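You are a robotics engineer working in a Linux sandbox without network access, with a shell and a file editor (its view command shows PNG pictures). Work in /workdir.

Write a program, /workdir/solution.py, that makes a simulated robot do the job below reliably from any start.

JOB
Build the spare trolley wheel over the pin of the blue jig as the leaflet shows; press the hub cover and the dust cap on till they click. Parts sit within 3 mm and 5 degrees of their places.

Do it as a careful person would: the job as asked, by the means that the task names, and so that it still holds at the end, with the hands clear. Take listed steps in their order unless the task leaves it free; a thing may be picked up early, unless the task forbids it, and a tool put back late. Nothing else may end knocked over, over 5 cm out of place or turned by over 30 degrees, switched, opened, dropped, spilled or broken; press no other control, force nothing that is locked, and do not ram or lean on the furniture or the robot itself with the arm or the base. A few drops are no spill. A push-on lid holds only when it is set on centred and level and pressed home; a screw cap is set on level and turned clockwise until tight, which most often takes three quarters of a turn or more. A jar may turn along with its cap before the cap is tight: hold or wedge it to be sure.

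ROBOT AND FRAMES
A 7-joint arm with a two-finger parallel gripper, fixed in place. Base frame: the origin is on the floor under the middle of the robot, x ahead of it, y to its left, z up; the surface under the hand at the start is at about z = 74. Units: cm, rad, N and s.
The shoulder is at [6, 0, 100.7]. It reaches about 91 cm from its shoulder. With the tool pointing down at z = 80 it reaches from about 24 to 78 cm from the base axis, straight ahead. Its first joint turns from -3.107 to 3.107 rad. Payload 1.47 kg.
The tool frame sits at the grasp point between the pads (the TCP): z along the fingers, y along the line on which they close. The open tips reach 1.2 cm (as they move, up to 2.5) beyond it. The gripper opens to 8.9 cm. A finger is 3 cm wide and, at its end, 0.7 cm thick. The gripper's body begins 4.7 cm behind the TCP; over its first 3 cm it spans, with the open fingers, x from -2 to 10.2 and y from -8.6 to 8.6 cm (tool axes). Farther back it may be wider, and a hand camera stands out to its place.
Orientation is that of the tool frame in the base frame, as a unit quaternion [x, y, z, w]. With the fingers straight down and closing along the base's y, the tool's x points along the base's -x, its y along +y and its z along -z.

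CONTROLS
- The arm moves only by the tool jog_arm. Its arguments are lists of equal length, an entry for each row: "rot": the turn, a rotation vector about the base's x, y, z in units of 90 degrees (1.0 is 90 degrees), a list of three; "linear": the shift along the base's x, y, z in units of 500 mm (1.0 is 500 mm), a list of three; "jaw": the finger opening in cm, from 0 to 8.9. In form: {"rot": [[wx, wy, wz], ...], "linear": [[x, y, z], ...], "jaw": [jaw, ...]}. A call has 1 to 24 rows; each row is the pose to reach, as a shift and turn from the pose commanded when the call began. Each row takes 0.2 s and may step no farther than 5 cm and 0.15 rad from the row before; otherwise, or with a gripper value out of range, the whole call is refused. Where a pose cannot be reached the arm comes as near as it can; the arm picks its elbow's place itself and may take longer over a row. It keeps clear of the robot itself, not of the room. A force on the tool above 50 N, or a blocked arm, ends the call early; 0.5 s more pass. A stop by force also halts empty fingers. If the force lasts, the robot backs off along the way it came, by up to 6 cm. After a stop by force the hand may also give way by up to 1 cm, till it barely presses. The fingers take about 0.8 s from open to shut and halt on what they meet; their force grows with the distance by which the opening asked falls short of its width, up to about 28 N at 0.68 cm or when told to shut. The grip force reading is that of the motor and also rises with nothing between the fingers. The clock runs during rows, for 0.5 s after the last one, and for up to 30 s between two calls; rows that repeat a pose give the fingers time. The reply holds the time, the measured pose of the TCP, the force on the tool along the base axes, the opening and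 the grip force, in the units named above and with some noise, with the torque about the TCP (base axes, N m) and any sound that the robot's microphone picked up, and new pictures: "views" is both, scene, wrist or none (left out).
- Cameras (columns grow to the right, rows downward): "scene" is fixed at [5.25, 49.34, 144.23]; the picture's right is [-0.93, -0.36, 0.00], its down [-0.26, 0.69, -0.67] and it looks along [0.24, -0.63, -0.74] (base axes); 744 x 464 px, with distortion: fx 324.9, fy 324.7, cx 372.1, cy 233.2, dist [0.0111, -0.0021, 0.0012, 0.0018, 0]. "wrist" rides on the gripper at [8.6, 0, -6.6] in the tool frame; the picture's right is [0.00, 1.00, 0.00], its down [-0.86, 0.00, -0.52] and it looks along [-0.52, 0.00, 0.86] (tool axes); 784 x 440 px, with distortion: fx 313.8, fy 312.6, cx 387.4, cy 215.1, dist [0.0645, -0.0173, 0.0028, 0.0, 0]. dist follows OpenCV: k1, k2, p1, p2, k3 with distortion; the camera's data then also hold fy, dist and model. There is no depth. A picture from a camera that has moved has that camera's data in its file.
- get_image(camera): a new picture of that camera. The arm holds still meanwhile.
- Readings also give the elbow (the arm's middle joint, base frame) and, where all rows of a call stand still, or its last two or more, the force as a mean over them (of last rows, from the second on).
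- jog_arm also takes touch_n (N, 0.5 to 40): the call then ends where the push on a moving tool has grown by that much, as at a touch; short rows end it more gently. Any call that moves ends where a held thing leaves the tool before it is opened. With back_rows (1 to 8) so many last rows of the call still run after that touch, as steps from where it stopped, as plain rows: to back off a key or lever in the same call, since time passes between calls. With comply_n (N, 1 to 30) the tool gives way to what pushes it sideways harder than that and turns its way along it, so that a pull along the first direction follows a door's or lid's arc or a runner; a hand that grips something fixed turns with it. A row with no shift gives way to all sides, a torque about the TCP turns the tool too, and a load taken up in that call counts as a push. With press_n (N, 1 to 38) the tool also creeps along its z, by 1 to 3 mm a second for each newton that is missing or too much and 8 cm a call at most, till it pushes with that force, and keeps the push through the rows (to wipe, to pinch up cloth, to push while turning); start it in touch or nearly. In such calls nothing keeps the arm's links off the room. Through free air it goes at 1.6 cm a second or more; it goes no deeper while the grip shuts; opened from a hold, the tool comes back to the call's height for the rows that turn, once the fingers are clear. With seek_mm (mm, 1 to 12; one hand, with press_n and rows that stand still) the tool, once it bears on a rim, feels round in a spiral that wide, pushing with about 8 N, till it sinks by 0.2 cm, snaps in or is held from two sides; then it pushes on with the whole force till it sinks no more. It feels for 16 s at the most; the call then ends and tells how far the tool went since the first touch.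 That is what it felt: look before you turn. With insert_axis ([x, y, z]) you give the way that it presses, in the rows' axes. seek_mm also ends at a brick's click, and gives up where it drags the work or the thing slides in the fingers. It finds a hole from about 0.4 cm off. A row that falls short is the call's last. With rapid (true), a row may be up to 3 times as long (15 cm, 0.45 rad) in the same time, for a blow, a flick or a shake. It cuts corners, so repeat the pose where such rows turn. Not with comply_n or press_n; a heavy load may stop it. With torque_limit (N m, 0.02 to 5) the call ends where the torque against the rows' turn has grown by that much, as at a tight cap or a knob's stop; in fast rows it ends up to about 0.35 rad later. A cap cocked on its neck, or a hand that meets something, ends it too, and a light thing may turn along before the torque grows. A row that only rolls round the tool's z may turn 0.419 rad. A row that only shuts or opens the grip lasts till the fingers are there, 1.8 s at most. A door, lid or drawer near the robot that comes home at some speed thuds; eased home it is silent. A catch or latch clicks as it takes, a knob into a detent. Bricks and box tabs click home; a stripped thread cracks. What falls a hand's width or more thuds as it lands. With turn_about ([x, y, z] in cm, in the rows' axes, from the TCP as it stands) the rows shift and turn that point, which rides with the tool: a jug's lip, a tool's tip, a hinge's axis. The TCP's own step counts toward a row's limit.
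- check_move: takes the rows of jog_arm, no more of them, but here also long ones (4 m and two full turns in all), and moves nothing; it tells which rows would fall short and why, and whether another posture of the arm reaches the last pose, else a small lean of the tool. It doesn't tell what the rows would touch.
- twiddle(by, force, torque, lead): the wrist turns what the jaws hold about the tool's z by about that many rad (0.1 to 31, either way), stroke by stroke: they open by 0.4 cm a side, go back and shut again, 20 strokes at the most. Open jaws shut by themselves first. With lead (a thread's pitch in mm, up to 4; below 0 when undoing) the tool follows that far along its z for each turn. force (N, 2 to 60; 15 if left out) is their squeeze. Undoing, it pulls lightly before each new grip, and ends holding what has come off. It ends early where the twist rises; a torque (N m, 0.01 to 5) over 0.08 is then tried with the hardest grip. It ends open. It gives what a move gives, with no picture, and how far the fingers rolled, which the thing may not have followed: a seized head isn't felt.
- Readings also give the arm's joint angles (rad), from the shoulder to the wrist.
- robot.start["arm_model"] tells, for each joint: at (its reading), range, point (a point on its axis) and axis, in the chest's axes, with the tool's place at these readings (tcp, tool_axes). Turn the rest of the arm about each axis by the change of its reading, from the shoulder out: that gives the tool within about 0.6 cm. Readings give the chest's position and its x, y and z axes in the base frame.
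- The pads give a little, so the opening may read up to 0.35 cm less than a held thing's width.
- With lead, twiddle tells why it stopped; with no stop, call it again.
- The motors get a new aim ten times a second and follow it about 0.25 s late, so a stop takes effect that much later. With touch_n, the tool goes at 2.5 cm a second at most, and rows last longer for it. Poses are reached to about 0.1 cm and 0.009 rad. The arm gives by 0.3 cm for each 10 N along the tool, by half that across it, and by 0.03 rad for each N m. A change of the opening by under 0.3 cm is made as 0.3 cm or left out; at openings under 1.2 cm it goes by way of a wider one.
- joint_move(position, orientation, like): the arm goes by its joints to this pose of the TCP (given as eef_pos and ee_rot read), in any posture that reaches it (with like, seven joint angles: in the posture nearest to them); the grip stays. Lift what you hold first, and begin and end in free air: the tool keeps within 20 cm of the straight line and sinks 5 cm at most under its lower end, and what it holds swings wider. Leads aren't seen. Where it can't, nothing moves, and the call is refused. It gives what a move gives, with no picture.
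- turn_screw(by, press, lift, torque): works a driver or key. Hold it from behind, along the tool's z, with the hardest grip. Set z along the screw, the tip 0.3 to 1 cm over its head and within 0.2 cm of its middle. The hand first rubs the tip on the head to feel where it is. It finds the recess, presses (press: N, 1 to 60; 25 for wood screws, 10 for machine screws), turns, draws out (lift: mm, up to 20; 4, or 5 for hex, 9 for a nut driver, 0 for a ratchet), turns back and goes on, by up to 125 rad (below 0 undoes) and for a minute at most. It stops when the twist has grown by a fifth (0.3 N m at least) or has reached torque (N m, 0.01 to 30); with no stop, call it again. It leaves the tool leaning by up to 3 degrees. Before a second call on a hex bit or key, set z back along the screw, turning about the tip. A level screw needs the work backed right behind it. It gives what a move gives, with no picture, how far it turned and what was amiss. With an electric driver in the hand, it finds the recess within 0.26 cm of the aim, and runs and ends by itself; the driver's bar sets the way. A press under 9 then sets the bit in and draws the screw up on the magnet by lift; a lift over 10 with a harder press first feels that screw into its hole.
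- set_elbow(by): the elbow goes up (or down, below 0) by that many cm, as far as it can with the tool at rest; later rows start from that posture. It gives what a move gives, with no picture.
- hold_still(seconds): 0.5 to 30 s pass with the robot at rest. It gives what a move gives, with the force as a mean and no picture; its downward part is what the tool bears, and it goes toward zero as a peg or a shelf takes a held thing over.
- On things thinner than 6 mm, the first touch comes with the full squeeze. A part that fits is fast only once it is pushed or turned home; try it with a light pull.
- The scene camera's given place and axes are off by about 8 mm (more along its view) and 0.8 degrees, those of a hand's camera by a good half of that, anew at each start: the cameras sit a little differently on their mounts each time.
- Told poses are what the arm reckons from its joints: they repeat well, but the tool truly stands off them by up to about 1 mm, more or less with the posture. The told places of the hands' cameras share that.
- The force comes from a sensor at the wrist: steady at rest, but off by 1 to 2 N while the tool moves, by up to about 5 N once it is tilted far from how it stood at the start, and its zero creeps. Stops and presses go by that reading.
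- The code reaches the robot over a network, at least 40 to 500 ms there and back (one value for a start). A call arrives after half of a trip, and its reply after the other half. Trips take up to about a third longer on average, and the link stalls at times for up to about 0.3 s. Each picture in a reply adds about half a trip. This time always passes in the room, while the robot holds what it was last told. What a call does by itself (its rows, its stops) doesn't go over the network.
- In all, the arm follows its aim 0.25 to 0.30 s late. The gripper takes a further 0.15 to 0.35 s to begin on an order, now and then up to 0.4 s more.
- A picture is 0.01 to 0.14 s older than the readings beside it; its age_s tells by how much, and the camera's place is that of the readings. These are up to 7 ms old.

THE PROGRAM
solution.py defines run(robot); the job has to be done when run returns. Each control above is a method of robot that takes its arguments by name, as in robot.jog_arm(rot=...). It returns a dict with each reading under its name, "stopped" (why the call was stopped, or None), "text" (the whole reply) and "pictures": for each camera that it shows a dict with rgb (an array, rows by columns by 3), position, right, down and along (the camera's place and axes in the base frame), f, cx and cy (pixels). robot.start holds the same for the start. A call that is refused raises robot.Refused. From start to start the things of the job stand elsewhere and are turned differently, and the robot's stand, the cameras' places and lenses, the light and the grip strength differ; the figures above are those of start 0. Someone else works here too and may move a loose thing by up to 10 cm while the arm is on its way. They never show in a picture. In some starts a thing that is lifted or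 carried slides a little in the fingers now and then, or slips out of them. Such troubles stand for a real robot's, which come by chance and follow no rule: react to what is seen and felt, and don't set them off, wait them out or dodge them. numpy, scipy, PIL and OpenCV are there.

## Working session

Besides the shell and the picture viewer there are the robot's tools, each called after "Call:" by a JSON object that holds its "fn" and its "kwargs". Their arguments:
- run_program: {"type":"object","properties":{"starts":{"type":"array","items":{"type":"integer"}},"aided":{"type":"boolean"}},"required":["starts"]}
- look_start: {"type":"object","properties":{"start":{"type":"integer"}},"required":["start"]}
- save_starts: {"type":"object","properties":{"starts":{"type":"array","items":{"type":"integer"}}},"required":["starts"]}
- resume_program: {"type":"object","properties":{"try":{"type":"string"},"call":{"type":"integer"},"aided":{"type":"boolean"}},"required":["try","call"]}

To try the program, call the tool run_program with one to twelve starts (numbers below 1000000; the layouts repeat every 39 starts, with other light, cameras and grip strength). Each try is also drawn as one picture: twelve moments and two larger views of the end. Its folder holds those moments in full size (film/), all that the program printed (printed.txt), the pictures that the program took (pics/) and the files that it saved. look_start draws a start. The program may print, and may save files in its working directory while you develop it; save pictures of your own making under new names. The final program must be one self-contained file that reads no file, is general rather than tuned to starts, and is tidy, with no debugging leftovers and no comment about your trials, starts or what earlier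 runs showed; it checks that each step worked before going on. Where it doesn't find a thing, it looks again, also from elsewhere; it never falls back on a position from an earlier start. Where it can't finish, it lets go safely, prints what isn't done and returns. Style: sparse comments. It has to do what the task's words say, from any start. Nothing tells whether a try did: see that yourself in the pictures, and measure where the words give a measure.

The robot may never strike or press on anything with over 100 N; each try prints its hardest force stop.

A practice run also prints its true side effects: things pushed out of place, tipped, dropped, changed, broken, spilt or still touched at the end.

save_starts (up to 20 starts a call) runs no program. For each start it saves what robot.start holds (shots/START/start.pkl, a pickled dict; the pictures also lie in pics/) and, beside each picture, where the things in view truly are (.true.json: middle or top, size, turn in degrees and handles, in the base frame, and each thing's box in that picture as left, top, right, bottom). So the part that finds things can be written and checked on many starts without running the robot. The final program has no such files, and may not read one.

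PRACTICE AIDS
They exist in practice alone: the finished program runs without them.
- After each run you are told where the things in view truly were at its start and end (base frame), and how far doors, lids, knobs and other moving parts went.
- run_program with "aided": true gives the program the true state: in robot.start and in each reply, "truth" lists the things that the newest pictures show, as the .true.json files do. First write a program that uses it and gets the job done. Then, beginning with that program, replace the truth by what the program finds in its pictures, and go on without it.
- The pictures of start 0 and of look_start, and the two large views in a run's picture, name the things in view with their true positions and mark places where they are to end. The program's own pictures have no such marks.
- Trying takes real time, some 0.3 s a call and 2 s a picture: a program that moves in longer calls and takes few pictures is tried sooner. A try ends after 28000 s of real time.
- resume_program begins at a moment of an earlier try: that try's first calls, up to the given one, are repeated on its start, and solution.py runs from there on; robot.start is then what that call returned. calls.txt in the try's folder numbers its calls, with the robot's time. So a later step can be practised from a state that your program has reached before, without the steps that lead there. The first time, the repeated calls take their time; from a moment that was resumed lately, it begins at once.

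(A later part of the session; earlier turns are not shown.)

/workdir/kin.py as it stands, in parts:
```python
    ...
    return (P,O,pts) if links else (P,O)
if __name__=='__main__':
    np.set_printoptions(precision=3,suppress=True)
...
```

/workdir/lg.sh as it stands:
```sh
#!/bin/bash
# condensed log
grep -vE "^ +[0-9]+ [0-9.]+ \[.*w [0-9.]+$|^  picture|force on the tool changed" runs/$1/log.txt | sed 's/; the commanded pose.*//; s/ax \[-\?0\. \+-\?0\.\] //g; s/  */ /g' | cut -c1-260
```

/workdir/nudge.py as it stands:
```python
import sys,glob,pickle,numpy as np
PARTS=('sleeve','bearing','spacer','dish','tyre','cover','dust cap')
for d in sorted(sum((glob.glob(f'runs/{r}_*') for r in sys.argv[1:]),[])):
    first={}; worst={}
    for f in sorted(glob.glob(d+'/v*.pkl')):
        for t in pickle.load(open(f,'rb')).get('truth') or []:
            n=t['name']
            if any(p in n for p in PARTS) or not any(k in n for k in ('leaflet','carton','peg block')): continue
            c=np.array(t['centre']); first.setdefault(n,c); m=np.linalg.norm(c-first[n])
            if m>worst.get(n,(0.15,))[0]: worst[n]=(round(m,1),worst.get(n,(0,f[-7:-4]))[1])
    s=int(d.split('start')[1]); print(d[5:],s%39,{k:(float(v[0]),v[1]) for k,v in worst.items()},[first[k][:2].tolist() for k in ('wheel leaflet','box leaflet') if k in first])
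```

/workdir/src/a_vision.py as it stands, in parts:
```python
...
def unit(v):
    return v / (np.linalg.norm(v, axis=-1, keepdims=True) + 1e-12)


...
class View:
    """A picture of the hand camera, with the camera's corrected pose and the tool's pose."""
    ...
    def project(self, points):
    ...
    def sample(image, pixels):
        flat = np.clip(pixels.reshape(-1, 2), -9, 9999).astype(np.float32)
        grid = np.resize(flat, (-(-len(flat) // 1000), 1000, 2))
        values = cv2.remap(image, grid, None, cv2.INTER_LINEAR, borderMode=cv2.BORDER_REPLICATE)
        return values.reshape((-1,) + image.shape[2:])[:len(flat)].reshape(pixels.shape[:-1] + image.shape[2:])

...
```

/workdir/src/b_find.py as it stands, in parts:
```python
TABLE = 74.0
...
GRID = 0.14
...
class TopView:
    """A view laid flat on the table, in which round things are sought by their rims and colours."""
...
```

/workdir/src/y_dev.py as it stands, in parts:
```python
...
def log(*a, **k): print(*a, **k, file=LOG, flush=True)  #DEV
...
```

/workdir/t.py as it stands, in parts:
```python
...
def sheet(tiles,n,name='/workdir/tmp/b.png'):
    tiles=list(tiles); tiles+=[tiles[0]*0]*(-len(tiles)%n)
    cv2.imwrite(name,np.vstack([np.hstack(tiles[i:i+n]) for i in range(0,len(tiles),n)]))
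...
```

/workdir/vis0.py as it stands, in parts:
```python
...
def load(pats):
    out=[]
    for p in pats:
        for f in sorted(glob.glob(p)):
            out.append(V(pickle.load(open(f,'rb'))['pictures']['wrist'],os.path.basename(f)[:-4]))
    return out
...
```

View /workdir/runs/036_start16/pics/000_scene.png

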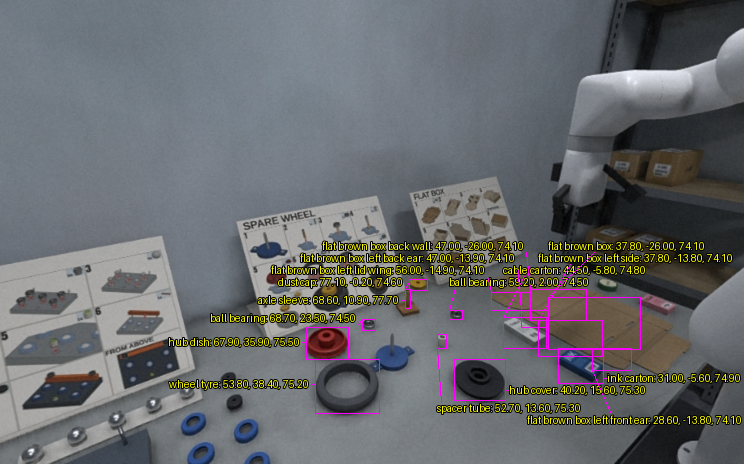

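```bash
cd /workdir && ls runs/028_start211 | head -80 | tr '\n' ' '; ./lg.sh 028_start211 | sed -n '/STEP cap/,$p' | head -50; cat t.py; cat e28.py; python - <<'E'
import pickle
L=pickle.load(open('/workdir/layouts.pkl','rb'))
print(type(L), len(L)); print(L[16] if isinstance(L,(list,dict)) else '')
E
```

```text
calls.txt film.png log.txt printed.txt solution.py state023.pkl state046.pkl state055.pkl state117.pkl state144.pkl state171.pkl state192.pkl state227.pkl state273.pkl state285.pkl state302.pkl state319.pkl v000.pkl v001.pkl v002.pkl v003.pkl v004.pkl v005.pkl v006.pkl v007.pkl v008.pkl v009.pkl v010.pkl v011.pkl v012.pkl v013.pkl v014.pkl v015.pkl v016.pkl v017.pkl v018.pkl v019.pkl v020.pkl v021.pkl v022.pkl v023.pkl v024.pkl v025.pkl v026.pkl v027.pkl v028.pkl v029.pkl v030.pkl v031.pkl v032.pkl v033.pkl v034.pkl v035.pkl v036.pkl v037.pkl v038.pkl v039.pkl v040.pkl v041.pkl v042.pkl v043.pkl v044.pkl v045.pkl v046.pkl v047.pkl v048.pkl v049.pkl v050.pkl v051.pkl v052.pkl v053.pkl v054.pkl v055.pkl v056.pkl v057.pkl v058.pkl v059.pkl v060.pkl v061.pkl v062.pkl STEP cap 0
close 0.43 cap [77.2 -0.23 74. ] ax [ 0. -0.] m 0.73
hover cap [77.2 -0.23 74. ] ax [ 0. -0.] m 0.62 lean 0.15 ('TRUE', ([77.1, -0.2, 74.6], 0, 108.0))
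STEP cap 1
loose spacer [42. -6.] 0.24; spacer [49. -4.] 0.22; spacer [86. 36.] 0.21; spacer [70. 8.] 0.21; spacer [87. 13.] 0.20; bearing [62. 58.] 0.23; cap [77. -0.] 0.79;
close 0.48 cap [77.17 -0.17 74.01] m 0.74
hover cap [77.2 -0.17 74.01] m 0.83 lean 0.15 ('TRUE', ([77.1, -0.2, 74.6], 0, 108.0))
STEP cap 3
loose spacer [42. -6.] 0.24; spacer [49. -4.] 0.22; spacer [86. 36.] 0.21; spacer [70. 8.] 0.21; spacer [87. 13.] 0.20; bearing [62. 58.] 0.23; cap [77. -0.] 0.82;
close 0.58 cap [77.14 -0.26 74.01] ax [ 0. -0.] m 0.71
hover cap [77.15 -0.25 74.01] ax [ 0. -0.] m 0.72 lean 0.15 ('TRUE', ([77.1, -0.2, 74.6], 0, 108.0))
STEP cap 5
loose spacer [42. -6.] 0.24; spacer [49. -4.] 0.22; spacer [86. 36.] 0.21; spacer [70. 8.] 0.21; spacer [87. 13.] 0.20; bearing [62. 58.] 0.23; cap [77. -0.] 0.82;
close 0.45 cap [77.19 -0.25 74. ] ax [ 0. -0.] m 0.72
hover cap [77.17 -0.21 74.01] ax [ 0. -0.] m 0.64 lean 0.15 ('TRUE', ([77.1, -0.2, 74.6], 0, 108.0))
sight cap [52.34 24.41 83.07] ax [-0.1 0.4] m 0.00 | cap [52.34 24.41 82.99] ax [0.3 0.2] m 0.74 [52.35 24.41 83.65] ('TRUE', ([52.3, 24.5, 83.7], 0, 136.0))
lowered to 4.3
inspect cap [55.49 25.96 79.09] ax [0.1 0.1] m 0.88 level 3.89 ('TRUE', ([55.4, 26.0, 79.7], 0, 134.0))
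 353 625.2 [55.47 26.02 82.7 ] F [-5.13 -3.28 19.55] w 2.48 heard: snap
pressed True 3.69 [-5.13 -3.28 19.55]
inspect cap [55.49 25.95 78.98] ax [-0.1 -0. ] m 0.83 level 3.78 ('TRUE', ([55.4, 26.0, 79.6], 0, 134.0))
import sys,pickle,glob,os,json,time
exec(open('/workdir/src/a_vision.py').read()); exec(open('/workdir/src/b_find.py').read())
NAME={'axle sleeve':'sleeve','ball bearing':'bearing','spacer tube':'spacer','hub dish':'dish','wheel tyre':'tyre','hub cover':'cover','dust cap':'cap'}
np.set_printoptions(precision=3,suppress=True,linewidth=200)
a=np.radians(31.15)
MOUNT=(np.array([[0,1,0],[-np.cos(a),0,-np.sin(a)],[-np.sin(a),0,np.cos(a)]]).T,np.array([8.62,.04,-6.635]))
CAL0=np.load('/workdir/cal0.npy')
def L(f,cal=CAL0):
    d=pickle.load(open(f,'rb')); return View(d['pictures']['wrist'],MOUNT,cal,d['state']['width'])
def draw(v,bodies,size=480,others=(),fingers=False,pad=.6):
    P=[v.project(v.outline(b,[o for o in list(bodies)+list(others) if o is not b])[0]) for b in bodies]; uv=np.vstack(P)
    m=(uv.min(0)+uv.max(0))/2; k=size/2/(np.ptp(uv,axis=0).max()*pad); A=np.array([[k,0,size/2-k*m[0]],[0,k,size/2-k*m[1]]])
    im=cv2.warpAffine((255*(v.rgb[:,:,::-1]/255.)**.6).astype(np.uint8),A,(size,size),flags=cv2.INTER_CUBIC)
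    for p,c in zip(P,[(0,255,0),(0,0,255),(255,255,0),(255,0,255)]*3):
        for q in p@A[:,:2].T+A[:,2]: cv2.circle(im,(int(q[0]*4),int(q[1]*4)),4,c,-1,cv2.LINE_AA,2)
    return im
def sheet(tiles,n,name='/workdir/tmp/b.png'):
    tiles=list(tiles); tiles+=[tiles[0]*0]*(-len(tiles)%n)
    cv2.imwrite(name,np.vstack([np.hstack(tiles[i:i+n]) for i in range(0,len(tiles),n)]))
def show(b): return f'{b.kind} {b.base} ax {np.degrees(b.axis[:2])} m {b.match:.2f}'
exec(open('t.py').read())
T=[]
for n in (50,51,59,63):
    d=pickle.load(open(f'runs/028_start211/v{n:03d}.pkl','rb')); p=d['pictures']['wrist']; T.append(cv2.resize(p['rgb'][:,:,::-1],None,fx=.7,fy=.7,interpolation=cv2.INTER_AREA))
    print(n,p['position'],[(t['centre'],t.get('size'),t['yaw'],t['tilt']) for t in d['truth'] if 'leaflet' in t['name']])
sheet(T,2)
<class 'dict'> 39
{'jig': array([55.525 , 26.2125, 75.2   ]), 'parts': [('axle sleeve', [68.6, 10.9, 77.7]), ('ball bearing', [59.2, 2.0, 74.5]), ('spacer tube', [52.7, 13.6, 75.3]), ('hub dish', [67.9, 35.9, 75.5]), ('wheel tyre', [53.8, 38.4, 75.2]), ('ball bearing', [68.7, 23.5, 74.5]), ('hub cover', [40.2, 15.6, 75.3]), ('dust cap', [77.1, -0.2, 74.6])], 'all': [{'name': 'axle sleeve', 'centre': [68.6, 10.9, 77.7], 'size': [1.2, 1.2, 5.1], 'yaw': -104.0, 'tilt': 0, 'foot_top_z': [75.2, 80.3], 'box': [405, 289, 410, 308]}, {'name': 'ball bearing', 'centre': [59.2, 2.0, 74.5], 'size': [3.2, 3.2, 1.0], 'yaw': -139.0, 'tilt': 0, 'foot_top_z': [74.0, 75.0], 'box': [449, 310, 462, 319]}, {'name': 'spacer tube', 'centre': [52.7, 13.6, 75.3], 'size': [1.8, 1.8, 2.6], 'yaw': 18.0, 'tilt': 0, 'foot_top_z': [74.0, 76.6], 'box': [437, 334, 446, 348]}, {'name': 'hub dish', 'centre': [67.9, 35.9, 75.5], 'size': [9.9, 9.9, 3.0], 'yaw': -179.0, 'tilt': 0, 'foot_top_z':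 [74.0, 77.0], 'box': [306, 327, 348, 359]}, {'name': 'wheel tyre', 'centre': [53.8, 38.4, 75.2], 'size': [12.5, 12.5, 2.5], 'yaw': -78.0, 'tilt': 0, 'foot_top_z': [74.0, 76.5], 'box': [315, 359, 379, 413]}, {'name': 'ball bearing', 'centre': [68.7, 23.5, 74.5], 'size': [3.2, 3.2, 1.0], 'yaw': -58.0, 'tilt': 0, 'foot_top_z': [74.0, 75.0], 'box': [362, 319, 375, 330]}, {'name': 'hub cover', 'centre': [40.2, 15.6, 75.3], 'size': [9.9, 9.9, 2.6], 'yaw': -117.0, 'tilt': 0, 'foot_top_z': [74.0, 76.6], 'box': [454, 359, 505, 400]}, {'name': 'dust cap', 'centre': [77.1, -0.2, 74.6], 'size': [5.1, 5.1, 1.3], 'yaw': 108.0, 'tilt': 0, 'foot_top_z': [74.0, 75.3], 'box': [409, 279, 427, 290]}, {'name': 'cable carton', 'centre': [44.5, -5.8, 74.8], 'size': [4.2, 8.8, 1.7], 'yaw': -93.0, 'tilt': 0, 'foot_top_z': [74.0, 75.7], 'box': [503, 317, 546, 348]}, {'name': 'flat brown box left side', 'centre': [37.8, -13.8, 74.1], 'moves': 'turns', 'axis': [1.0, 0.0, 0.0], 'pivot': [37.8, -16.4, 74.1], 'now': 0.0, 'shut_open': [90.0, 0.0], 'box': [538, 320, 602, 356]}, {'name': 'ink carton', 'centre': [31.0, -5.6, 74.9], 'size': [4.8, 7.0, 1.8], 'yaw': -86.0, 'tilt': 0, 'foot_top_z': [74.0, 75.8], 'box': [558, 348, 603, 383]}, {'name': 'flat brown box left back ear', 'centre': [47.0, -13.9, 74.1], 'handles': [[49.1, -14.9, 74.1]], 'moves': 'turns', 'axis': [0.0, -1.0, 0.0], 'pivot': [44.2, -13.8, 74.1], 'now': 0.0, 'shut_open': [90.0, 0.0], 'box': [521, 310, 548, 327]}, {'name': 'flat brown box left front ear', 'centre': [28.6, -13.8, 74.1], 'handles': [[26.3, -14.9, 74.1]], 'moves': 'turns', 'axis': [0.0, 1.0, 0.0], 'pivot': [31.5, -13.8, 74.1], 'now': -0.0, 'shut_open': [90.0, 0.0], 'box': [592, 348, 631, 370]}, {'name': 'flat brown box', 'centre': [37.8, -26.0, 74.1], 'size': [19.3, 13.3, 0.3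], 'yaw': -90.0, 'tilt': 0, 'foot_top_z': [74.0, 74.3], 'box': [548, 297, 640, 349]}, {'name': 'flat brown box left lid wing', 'centre': [56.0, -14.9, 74.1], 'handles': [[57.1, -13.4, 74.1]], 'moves': 'turns', 'axis': [1.0, 0.0, 0.0], 'pivot': [55.7, -16.8, 74.1], 'now': 0.0, 'shut_open': [90.0, 0.0], 'box': [491, 292, 530, 310]}, {'name': 'flat brown box back wall', 'centre': [47.0, -26.0, 74.1], 'moves': 'turns', 'axis': [0.0, -1.0, 0.0], 'pivot': [44.5, -26.0, 74.1], 'now': -0.0, 'shut_open': [90.0, 0.0], 'box': [530, 289, 586, 320]}]}
```

```bash
cd /workdir && sed -n '/STEP cap/,$p' runs/028_start211/log.txt | cut -c1-200 | head -60; cat > e29.py <<'E'
exec(open('t.py').read())
T=[]
for n in (9,10,49,50):
    d=pickle.load(open(f'runs/028_start211/v{n:03d}.pkl','rb')); p=d['pictures']['wrist']; T.append(cv2.resize(p['rgb'][:,:,::-1],None,fx=.9,fy=.9,interpolation=cv2.INTER_AREA))
    print(n,p['position'],[(t['centre'],t.get('size'),t['yaw'],t['tilt']) for t in d['truth'] if 'leaflet' in t['name']])
sheet(T,2)
E
python e29.py
```

```text
STEP cap 0
    274 452.6 [76.96 -0.16 87.  ] F [ 0.4 -0.5  0. ] w 8.88
    275 453.4 [76.95 -0.23 86.56] F [ 0.4 -0.4 -0.3] w 8.88
  picture 50
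close 0.43 cap [77.2  -0.23 74.  ] ax [ 0. -0.] m 0.73
    277 455.2 [76.94 -0.23 87.  ] F [ 0.4 -0.5 -0.1] w 6.67
    278 456.1 [76.94 -0.23 87.01] F [ 0.6 -0.6 -0.2] w 6.67
    279 457.5 [76.94 -0.23 79.2 ] F [ 0.7 -0.4 -0.1] w 6.67
  picture 51
hover cap [77.2  -0.23 74.  ] ax [ 0. -0.] m 0.62 lean 0.15 ('TRUE', ([77.1, -0.2, 74.6], 0, 108.0))
    281 458.6 [76.96 -0.25 79.26] F [ 0.6 -0.6 -0.1] w 6.67
    282 460.1 [76.99 -0.18 78.49] F [ 0.4 -0.7 -0.2] w 6.67 stopped in row 4: the force on the tool changed by as much as was asked; the commanded pose now lies on the row's line, as far along as the 
    283 460.9 [77.01 -0.32 79.3 ] F [ 0.6 -0.6 -0.4] w 6.67
    284 462.2 [77.01 -0.32 79.3 ] F [ 0.48 -0.08 -0.23] w 7.89
    285 463.9 [77.04 -0.3  86.05] F [ 0.5 -0.7 -0.3] w 7.89
STEP cap 1
    286 464.8 [76.99 -0.31 87.07] F [ 0.4 -0.4 -0.2] w 7.89
    287 467.3 [ 61.96  10.37 105.06] F [ 0.3 -0.7  0.2] w 7.89
  picture 52
    289 470.6 [ 46.34  40.19 105.03] F [ 0.4 -0.6  0.2] w 7.89
  picture 53
loose spacer [42. -6.] 0.24; spacer [49. -4.] 0.22; spacer [86. 36.] 0.21; spacer [70.  8.] 0.21; spacer [87. 13.] 0.20; bearing [62. 58.] 0.23; cap [77. -0.] 0.79;
    291 493.5 [76.93 -0.5  87.05] F [ 0.5 -0.6  0.1] w 8.88
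    292 494.4 [77.02 -0.47 86.72] F [ 0.2 -0.4 -0.1] w 8.88
  picture 54
close 0.48 cap [77.17 -0.17 74.01] ax [0. 0.] m 0.74
    294 496.5 [76.99 -0.45 87.04] F [ 0.4 -0.6 -0.2] w 6.67
    295 497.4 [76.97 -0.35 87.03] F [ 0.6 -0.6 -0.2] w 6.67
    296 501.3 [76.98 -0.4  79.21] F [-0.1 -0.8 -0.1] w 6.67
  picture 55
hover cap [77.2  -0.17 74.01] ax [0. 0.] m 0.83 lean 0.15 ('TRUE', ([77.1, -0.2, 74.6], 0, 108.0))
    298 502.4 [77.   -0.37 79.31] F [ 0.2 -0.7 -0.3] w 6.67
    299 504.0 [77.09 -0.42 78.45] F [ 0.4 -0.4 -0.2] w 6.67 stopped in row 5: the force on the tool changed by as much as was asked; the commanded pose now lies on the row's line, as far along as the 
    300 504.9 [77.03 -0.14 79.29] F [ 0.5 -0.7 -0.4] w 6.67
    301 506.1 [77.04 -0.25 79.28] F [ 0.58 -0.53 -0.38] w 7.89
    302 507.8 [76.99 -0.26 86.08] F [ 0.5 -0.6 -0.4] w 7.89
STEP cap 3
    303 508.8 [77.04 -0.2  86.94] F [ 0.3 -0.4 -0.2] w 7.89
    304 511.3 [ 61.92  10.51 105.01] F [ 0.8 -0.7  0.1] w 7.89
  picture 56
    306 514.6 [ 46.37  40.32 105.05] F [ 0.  -0.6 -0.1] w 7.89
  picture 57
loose spacer [42. -6.] 0.24; spacer [49. -4.] 0.22; spacer [86. 36.] 0.21; spacer [70.  8.] 0.21; spacer [87. 13.] 0.20; bearing [62. 58.] 0.23; cap [77. -0.] 0.82;
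    308 537.4 [76.97  0.05 87.13] F [ 0.7 -0.5 -0.2] w 8.88
    309 538.2 [76.98  0.05 86.67] F [ 0.7 -0.6 -0.4] w 8.88
  picture 58
close 0.58 cap [77.14 -0.26 74.01] ax [ 0. -0.] m 0.71
    311 540.4 [76.97  0.07 87.02] F [ 0.9 -0.5 -0.7] w 6.67
    312 541.2 [76.99 -0.07 87.02] F [ 0.7 -0.2 -0.6] w 6.67
    313 545.0 [77.03 -0.01 79.41] F [-0.4 -1.2  1.4] w 6.67
  picture 59
hover cap [77.15 -0.25 74.01] ax [ 0. -0.] m 0.72 lean 0.15 ('TRUE', ([77.1, -0.2, 74.6], 0, 108.0))
    315 546.0 [77.04 -0.03 79.38] F [ 0.3 -1.   0. ] w 6.67
    316 547.4 [77.01 -0.09 78.73] F [ 0.6 -0.7 -0.6] w 6.67 stopped in row 4: the force on the tool changed by as much as was asked; the commanded pose now lies on the row's line, as far along as the 
    317 548.3 [77.03 -0.03 79.32] F [ 0.6 -0.4 -0.6] w 6.67
    318 549.5 [77.03 -0.03 79.32] F [ 0.71 -0.6  -0.54] w 7.89
    319 551.2 [77.06 -0.05 86.  ] F [ 0.6 -0.7 -1. ] w 7.89
STEP cap 5
    320 552.1 [77.04 -0.04 87.06] F [ 0.9 -0.5 -0.6] w 7.89
    321 555.0 [ 61.95  10.47 104.97] F [ 0.5 -0.2 -0.5] w 7.89
9 [ 51.57  41.15 115.  ] []
10 [ 65.76  14.05 114.93] [([86.4, 26.0, 87.3], [42.0, 19.3, 26.5], -90.0, 0)]
49 [63.09 29.97 93.68] [([86.4, 26.0, 87.3], [42.0, 19.3, 26.5], -90.0, 0)]
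50 [84.5  -0.28 94.42] [([82.9, -26.0, 87.3], [42.0, 19.3, 26.5], -90.0, 0), ([86.4, 26.0, 87.3], [42.0, 19.3, 26.5], -90.0, 0)]
```

View /workdir/tmp/b.png

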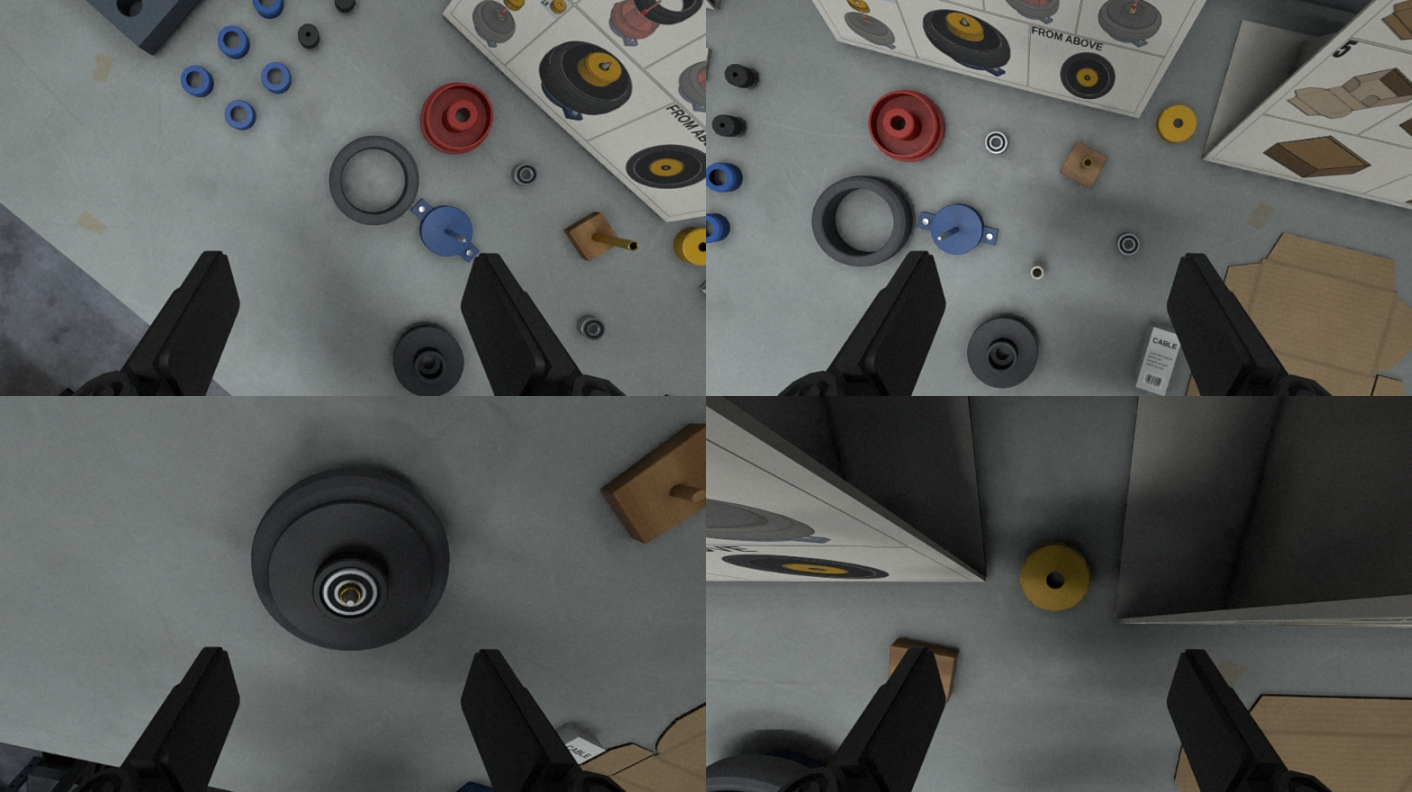

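```bash
cd /workdir && python nudge.py 018 019 020 021 022 023 024 025 026 027 028 029 030 2>/dev/null | awk '{$1=$1};1' | sort -k2,2n | cut -c1-150; python - <<'E'
import pickle,numpy as np
L=pickle.load(open('/workdir/layouts.pkl','rb'))
S=np.array([6,0])
for s,l in L.items():
    p=l['jig'][:2]; o=(p-S)/np.linalg.norm(p-S)
    print(s,p.round(1),[(n.split()[-1],np.round(np.array(c[:2])-p,0).tolist(),round(float((np.array(c[:2])-p)@o)),round(float(np.linalg.norm(c[:2]-S)))) for n,c in l['parts'] if max((np.array(c[:2])-p)@o,c[0]-p[0])>13])
E
```

```text
019_start117 0 {} [[91.4, 21.0]]
024_start156 0 {} [[91.4, 21.0]]
018_start79 1 {} [[91.4, 21.0]]
020_start79 1 {} [[91.4, 21.0]]
019_start119 2 {} [[96.3, 7.6], [92.9, -46.0]]
018_start81 3 {} [[90.8, 22.5], [87.9, -36.0]]
019_start121 4 {} [[86.9, 29.0], [82.9, -26.0]]
019_start122 5 {} [[86.9, 2.5], [82.9, -46.0]]
026_start200 5 {} [[86.9, 2.5], [82.9, -46.0]]
030_start200 5 {} [[86.9, 2.5], [82.9, -46.0]]
019_start123 6 {} [[91.4, 16.0], [87.9, -36.0]]
026_start201 6 {'box leaflet': (4.3, '048'), 'wheel leaflet': (0.4, '063')} [[91.4, 16.0], [87.9, -36.0]]
027_start201 6 {} []
030_start201 6 {} [[91.4, 16.0], [87.9, -36.0]]
018_start85 7 {} [[89.2, 33.9], [87.9, -26.0]]
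026_start202 7 {} [[89.2, 33.9], [87.9, -26.0]]
030_start202 7 {'peg block': (0.2, '017')} [[89.2, 33.9], [87.9, -26.0]]
025_start164 8 {} [[89.7, 21.3], [87.9, -41.0]]
026_start203 8 {} [[89.7, 21.3], [87.9, -41.0]]
030_start203 8 {} [[89.7, 21.3], [87.9, -41.0]]
025_start165 9 {} [[96.5, 20.5], [92.9, -41.0]]
026_start204 9 {} [[96.5, 20.5]]
030_start204 9 {} [[96.5, 20.5], [92.9, -41.0]]
025_start166 10 {} [[92.3, 17.3]]
026_start205 10 {} [[92.3, 17.3]]
030_start205 10 {'cable carton': (0.8, '070')} [[92.3, 17.3], [87.9, -41.0]]
026_start206 11 {} [[100.3, 13.3]]
030_start206 11 {} [[100.3, 13.3]]
025_start168 12 {} [[85.5, 8.6]]
026_start207 12 {} [[85.5, 8.6]]
030_start207 12 {} [[85.5, 8.6]]
020_start130 13 {} [[85.4, 2.1], [82.9, -46.0]]
020_start131 14 {} [[86.1, 22.8], [82.9, -31.0]]
020_start132 15 {} [[86.3, 28.0], [82.9, -26.0]]
028_start210 15 {} [[86.3, 28.0], [82.9, -26.0]]
029_start210 15 {} [[86.3, 28.0]]
018_start94 16 {'box leaflet': (0.6, '049')} [[86.4, 26.0], [82.9, -26.0]]
020_start133 16 {'box leaflet': (1.0, '049')} [[86.4, 26.0], [82.9, -26.0]]
028_start211 16 {'box leaflet': (2.5, '051'), 'wheel leaflet': (0.6, '059')} [[86.4, 26.0], [82.9, -26.0]]
018_start95 17 {} [[91.4, 6.0], [87.9, -46.0]]
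020_start134 17 {} [[91.4, 6.0], [87.9, -46.0]]
028_start212 17 {} [[91.4, 6.0], [87.9, -46.0]]
018_start96 18 {} [[87.0, 20.4], [82.9, -31.0]]
020_start135 18 {} [[87.0, 20.4], [82.9, -31.0]]
028_start213 18 {} [[87.0, 20.4], [82.9, -31.0]]
018_start97 19 {} [[95.7, 20.3]]
020_start136 19 {} [[95.7, 20.3]]
028_start214 19 {} [[95.7, 20.3]]
029_start214 19 {} [[95.7, 20.3]]
018_start98 20 {} [[75.2, -60.6]]
020_start137 20 {} [[75.2, -60.6], [40.2, -91.1]]
020_start98 20 {} [[75.2, -60.6], [40.2, -91.1]]
028_start215 20 {} [[75.2, -60.6], [40.2, -91.1]]
029_start215 20 {} [[75.2, -60.6], [40.2, -91.1]]
020_start138 21 {} [[86.5, 24.3]]
028_start216 21 {} [[86.5, 24.3]]
020_start139 22 {} [[91.4, 8.9], [87.9, -46.0]]
028_start217 22 {} [[91.4, 9.0], [87.9, -46.0]]
021_start140 23 {'wheel leaflet': (0.4, '042')} [[96.5, 24.4], [92.9, -31.0]]
028_start218 23 {} [[96.5, 24.4]]
021_start141 24 {'wheel leaflet': (1.1, '019')} [[96.0, 9.9], [92.9, -36.0]]
025_start180 24 {} [[96.0, 9.9], [92.9, -36.0]]
028_start219 24 {} [[96.0, 9.9], [92.9, -36.0]]
018_start103 25 {} [[86.2, 14.7], [82.9, -41.0]]
021_start142 25 {} [[86.2, 14.7], [82.9, -41.0]]
022_start142 25 {} [[86.2, 14.7], [82.9, -41.0]]
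024_start142 25 {} [[86.2, 14.7], [82.9, -41.0]]
028_start220 25 {} [[86.2, 14.7], [82.9, -41.0]]
018_start104 26 {} [[85.1, 10.3]]
021_start143 26 {'wheel leaflet': (7.3, '031')} [[85.1, 10.3], [82.9, -41.0]]
022_start143 26 {} [[85.1, 10.3]]
028_start221 26 {} [[85.1, 10.3]]
021_start144 27 {} [[85.7, 19.3]]
025_start183 27 {} [[85.7, 19.3], [82.9, -36.0]]
021_start145 28 {} [[96.4, 6.0]]
018_start107 29 {} [[85.8, 31.5]]
022_start146 29 {'wheel leaflet': (0.7, '030')} [[85.8, 31.5], [82.9, -26.0]]
023_start146 29 {} [[85.8, 31.5], [82.9, -26.0]]
022_start147 30 {} [[91.7, 9.5], [87.9, -41.0]]
023_start147 30 {} [[91.7, 9.5], [87.9, -41.0]]
024_start147 30 {} [[91.7, 9.5], [87.9, -41.0]]
025_start186 30 {} [[91.7, 9.5], [87.9, -41.0]]
022_start148 31 {'wheel leaflet': (0.7, '018')} [[86.7, 11.5]]
023_start148 31 {} [[86.7, 11.5], [82.9, -46.0]]
024_start148 31 {} [[86.7, 11.5]]
025_start187 31 {} [[86.7, 11.5]]
022_start149 32 {} [[86.8, 17.7], [82.9, -31.0]]
025_start188 32 {} [[86.8, 17.7], [82.9, -31.0]]
023_start150 33 {} [[90.0, 16.8]]
025_start189 33 {} [[90.0, 16.8]]
018_start112 34 {} [[91.1, 17.2], [87.9, -36.0]]
023_start151 34 {} [[91.1, 17.2], [87.9, -36.0]]
023_start152 35 {} [[85.2, 15.3]]
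024_start152 35 {} [[85.2, 15.3]]
023_start153 36 {} [[86.5, 16.3], [82.9, -31.0]]
025_start192 36 {'wheel leaflet': (0.3, '049')} [[86.5, 16.3], [82.9, -31.0]]
023_start154 37 {} [[85.8, 23.9], [82.9, -26.0]]
024_start155 38 {} [[91.9, 23.1], [87.9, -31.0]]
025_start194 38 {} [[91.9, 23.1], [87.9, -31.0]]
0 [60.2 21.1] [('sleeve', [16.0, -1.0], 15, 73), ('dish', [14.0, 13.0], 18, 77)]
1 [59.9 20.6] [('bearing', [12.0, 7.0], 14, 71), ('tube', [13.0, -4.0], 11, 69), ('dish', [10.0, 23.0], 17, 77)]
2 [65.4  6.1] [('sleeve', [16.0, -14.0], 14, 75), ('bearing', [18.0, -24.0], 16, 80)]
3 [60.2 16.2] [('sleeve', [15.0, -13.0], 11, 70), ('dish', [11.0, 19.0], 16, 74), ('cap', [23.0, -22.0], 16, 78)]
4 [55.6 26.2] [('sleeve', [13.0, -10.0], 7, 65), ('dish', [11.0, 13.0], 16, 72), ('cap', [14.0, -19.0], 3, 64)]
5 [55.5  6.1] [('sleeve', [16.0, -11.0], 15, 66), ('bearing', [18.0, 3.0], 18, 68)]
6 [60.4 15.9] [('tube', [22.0, -24.0], 15, 77), ('dish', [12.0, 12.0], 15, 72)]
7 [60.4 26.1] [('tube', [14.0, -15.0], 6, 70), ('bearing', [13.0, 12.0], 18, 78)]
8 [60.6 11.2] []
9 [65.1 10.8] [('dish', [12.0, 22.0], 16, 79)]
10 [60.4 11. ] [('bearing', [18.0, 2.0], 18, 73), ('dish', [11.0, 12.0], 13, 69)]
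11 [70.3 16.2] []
12 [55.1 10.6] []
13 [55.2  5.7] [('bearing', [15.0, 3.0], 15, 65)]
14 [55.4 21.4] [('dish', [12.0, 14.0], 17, 71), ('cap', [13.0, -23.0], 3, 63)]
15 [55.3 25.8] [('tube', [15.0, -2.0], 12, 68), ('bearing', [13.0, -29.0], -1, 63)]
16 [55.5 26.2] [('sleeve', [13.0, -15.0], 4, 64), ('dish', [12.0, 10.0], 15, 72), ('bearing', [13.0, -3.0], 10, 67), ('cap', [22.0, -26.0], 7, 71)]
17 [60.3  6.2] [('sleeve', [16.0, -8.0], 15, 71), ('tube', [18.0, -17.0], 16, 73)]
18 [54.9 20.2] [('sleeve', [14.0, -10.0], 9, 64)]
19 [65.4 21.2] [('bearing', [13.0, 23.0], 20, 85)]
20 [ 57.3 -35. ] [('sleeve', [5.0, -17.0], 14, 77), ('dish', [14.0, 15.0], 3, 69)]
21 [55.4 21. ] [('sleeve', [15.0, 1.0], 14, 68)]
22 [60.4  6.1] [('tube', [14.0, -27.0], 11, 72)]
23 [65.1 21.2] [('dish', [12.0, 18.0], 17, 81)]
24 [65.4 16.2] []
25 [55.5 11.1] [('sleeve', [13.0, -16.0], 9, 63)]
26 [55.1 10.6] [('bearing', [14.0, 5.0], 14, 65), ('bearing', [21.0, 25.0], 26, 79)]
27 [55.3 15.9] [('bearing', [15.0, 24.0], 22, 76), ('cap', [15.0, -25.0], 7, 65)]
28 [65.3  6.4] []
29 [55.5 25.8] []
30 [60.4 11.2] [('sleeve', [16.0, -9.0], 13, 70), ('tube', [16.0, 9.0], 17, 73), ('dish', [14.0, 21.0], 18, 76)]
31 [55.4  6.2] [('dish', [12.0, 15.0], 14, 65)]
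32 [55.3 20.9] [('sleeve', [15.0, -13.0], 9, 65), ('bearing', [14.0, -24.0], 3, 63)]
33 [ 36.2 -15.2] [('sleeve', [34.0, 22.0], 21, 64), ('bearing', [17.0, 24.0], 5, 48), ('tube', [23.0, 22.0], 11, 54), ('dish', [34.0, 38.0], 14, 69), ('cap', [27.0, 13.0], 19, 58)]
34 [60.8 16.3] [('tube', [17.0, 1.0], 16, 74), ('dish', [10.0, 20.0], 16, 75)]
35 [55.5 16.3] [('bearing', [14.0, 2.0], 14, 66), ('bearing', [18.0, -26.0], 9, 68)]
36 [55.4 20.9] [('sleeve', [16.0, -10.0], 11, 66), ('dish', [12.0, 21.0], 19, 74)]
37 [55.2 25.8] []
38 [60.1 20.8] [('sleeve', [14.0, -4.0], 12, 71)]
```

```bash
cd /workdir && cp -r src src_v7 && cat > e30.py <<'E'
exec(open('t.py').read())
print(cv2.__version__)
SHOULDER=np.array([6,0,100.7])
def lines(top,th=0.3):
    found = cv2.HoughLinesP(np.uint8(abs(top.grain) > th), 1, np.pi / 360, 80, minLineLength=15 / GRID, maxLineGap=3)
    return [] if found is None else found.reshape(-1,2,2)
T=[]
for r in sys.argv[1:]:
  for n in (9,10):
    f=glob.glob(f'runs/{r}')[0]+f'/v{n:03d}.pkl'
    d=pickle.load(open(f,'rb')); v=View(d['pictures']['wrist'],d['mount'],d['cal'],d['state']['width']); top=TopView(v)
    im=v.sample(v.rgb,v.project(np.dstack([top.points,np.full(top.valid.shape,TABLE)])))[:,:,::-1].astype(np.uint8).copy()
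    im[abs(top.grain)>.3]//=2
    for l in lines(top):
        a,b=top.corner+GRID*l[:,::-1]; back=unit(np.array([b[1]-a[1],a[0]-b[0]])); facing=back@unit(a+b-2*SHOULDER[:2])
        cv2.line(im,tuple(map(int,l[0])),tuple(map(int,l[1])),(0,255,0) if abs(facing)>.6 else (0,0,255),2)
    T.append(cv2.resize(im[::-1,::-1],(480,400),interpolation=cv2.INTER_AREA))
sheet(T,4)
E
python e30.py 028_start211 028_start215 034_start222 034_start228 035_start237 035_start240
```

```text
4.12.0
```

View /workdir/tmp/b.png

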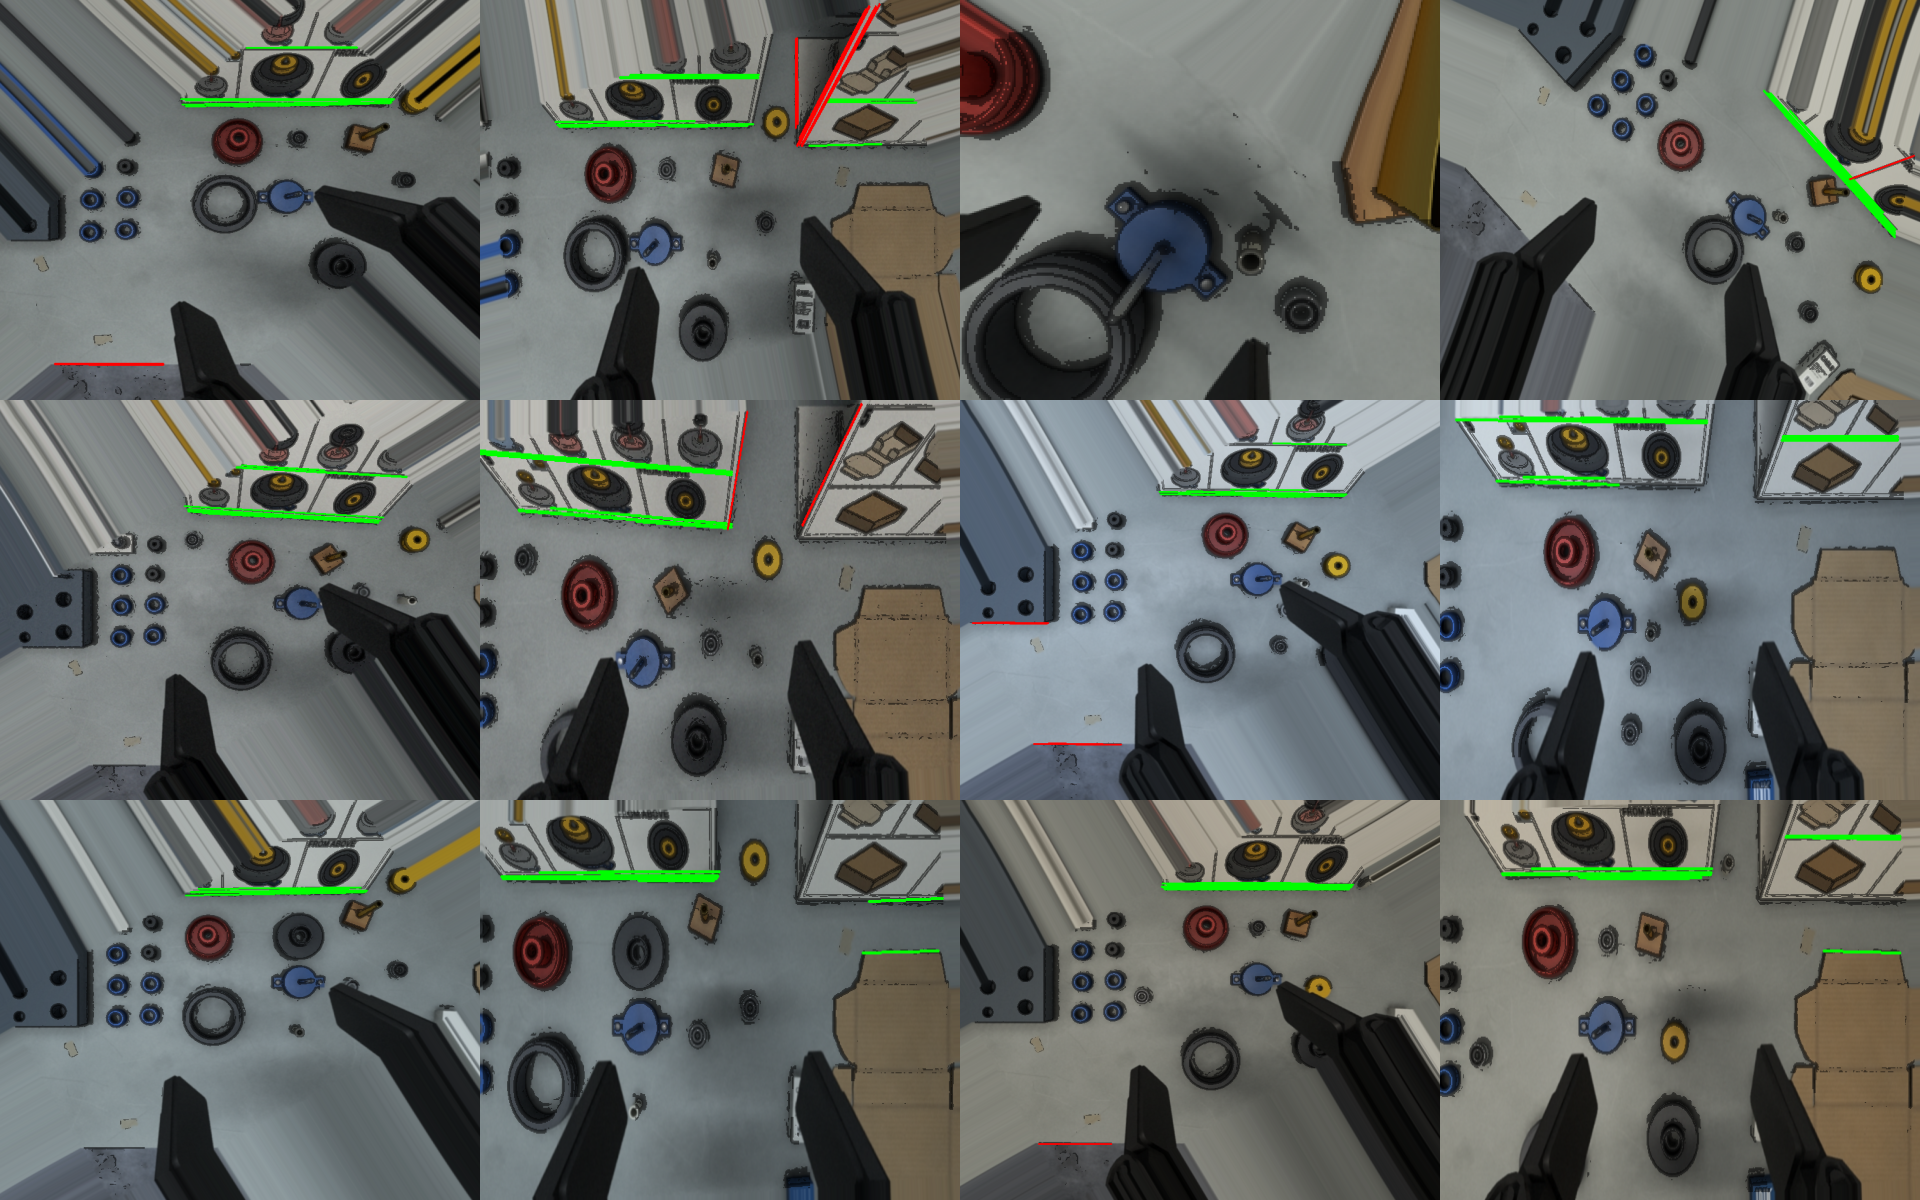

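```bash
cd /workdir && cat > e30.py <<'E'
exec(open('t.py').read())
SHOULDER=np.array([6,0,100.7])
def straight_edges(self):
    grain = fftconvolve(self.grain, np.full((5, 5), 0.04), 'same')
    lines = cv2.HoughLinesP(np.uint8(abs(grain) > 0.1), 1, np.pi / 360, 80, minLineLength=16 / GRID, maxLineGap=4)
    for ends in () if lines is None else lines.reshape(-1, 2, 2):
        columns, rows = np.linspace(*ends, 40).round().astype(int).T
        way = complex(*(ends[1] - ends[0])[::-1])
        if np.mean(abs(np.angle(-grain[rows, columns] / way ** 2)) < 0.3) > 0.75:
            yield self.points[rows, columns]
def surveys(r):
    t=open(f'runs/{r}/log.txt').read(); t=t[:t.index('loose')]
    n=int(t.split('picture')[-1].split()[0])
    for k in (n-1,n):
        d=pickle.load(open(f'runs/{r}/v{k:03d}.pkl','rb')); yield View(d['pictures']['wrist'],d['mount'],d['cal'],d['state']['width'])
if __name__=='__main__':
  T=[]
  for r in sys.argv[1:]:
    for v in surveys(r):
      top=TopView(v)
      im=v.sample(v.rgb,v.project(np.dstack([top.points,np.full(top.valid.shape,TABLE)])))[:,:,::-1].astype(np.uint8).copy()
      t0=time.time(); E=list(straight_edges(top)); print(r,len(E),round(time.time()-t0,2))
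      for P in E:
        a,b=P[0],P[-1]; back=unit(np.array([b[1]-a[1],a[0]-b[0]])); facing=back@unit(a+b-2*SHOULDER[:2])
        l=((P[[0,-1]]-top.corner)/GRID)[:,::-1]
        cv2.line(im,tuple(map(int,l[0])),tuple(map(int,l[1])),(0,255,0) if abs(facing)>.6 else (0,0,255),2)
      T.append(cv2.resize(im[::-1,::-1],(400,330),interpolation=cv2.INTER_AREA))
  sheet(T,4)
E
python e30.py 028_start211 028_start215 034_start222 034_start228 035_start237 035_start240 035_start236 034_start230
```

```text
028_start211 6 0.03
028_start211 13 0.03
028_start215 7 0.02
028_start215 18 0.02
034_start222 4 0.03
034_start222 10 0.02
034_start228 5 0.03
034_start228 27 0.02
035_start237 3 0.03
035_start237 24 0.02
035_start240 5 0.03
035_start240 20 0.02
035_start236 7 0.03
035_start236 17 0.02
034_start230 12 0.03
034_start230 16 0.03
```

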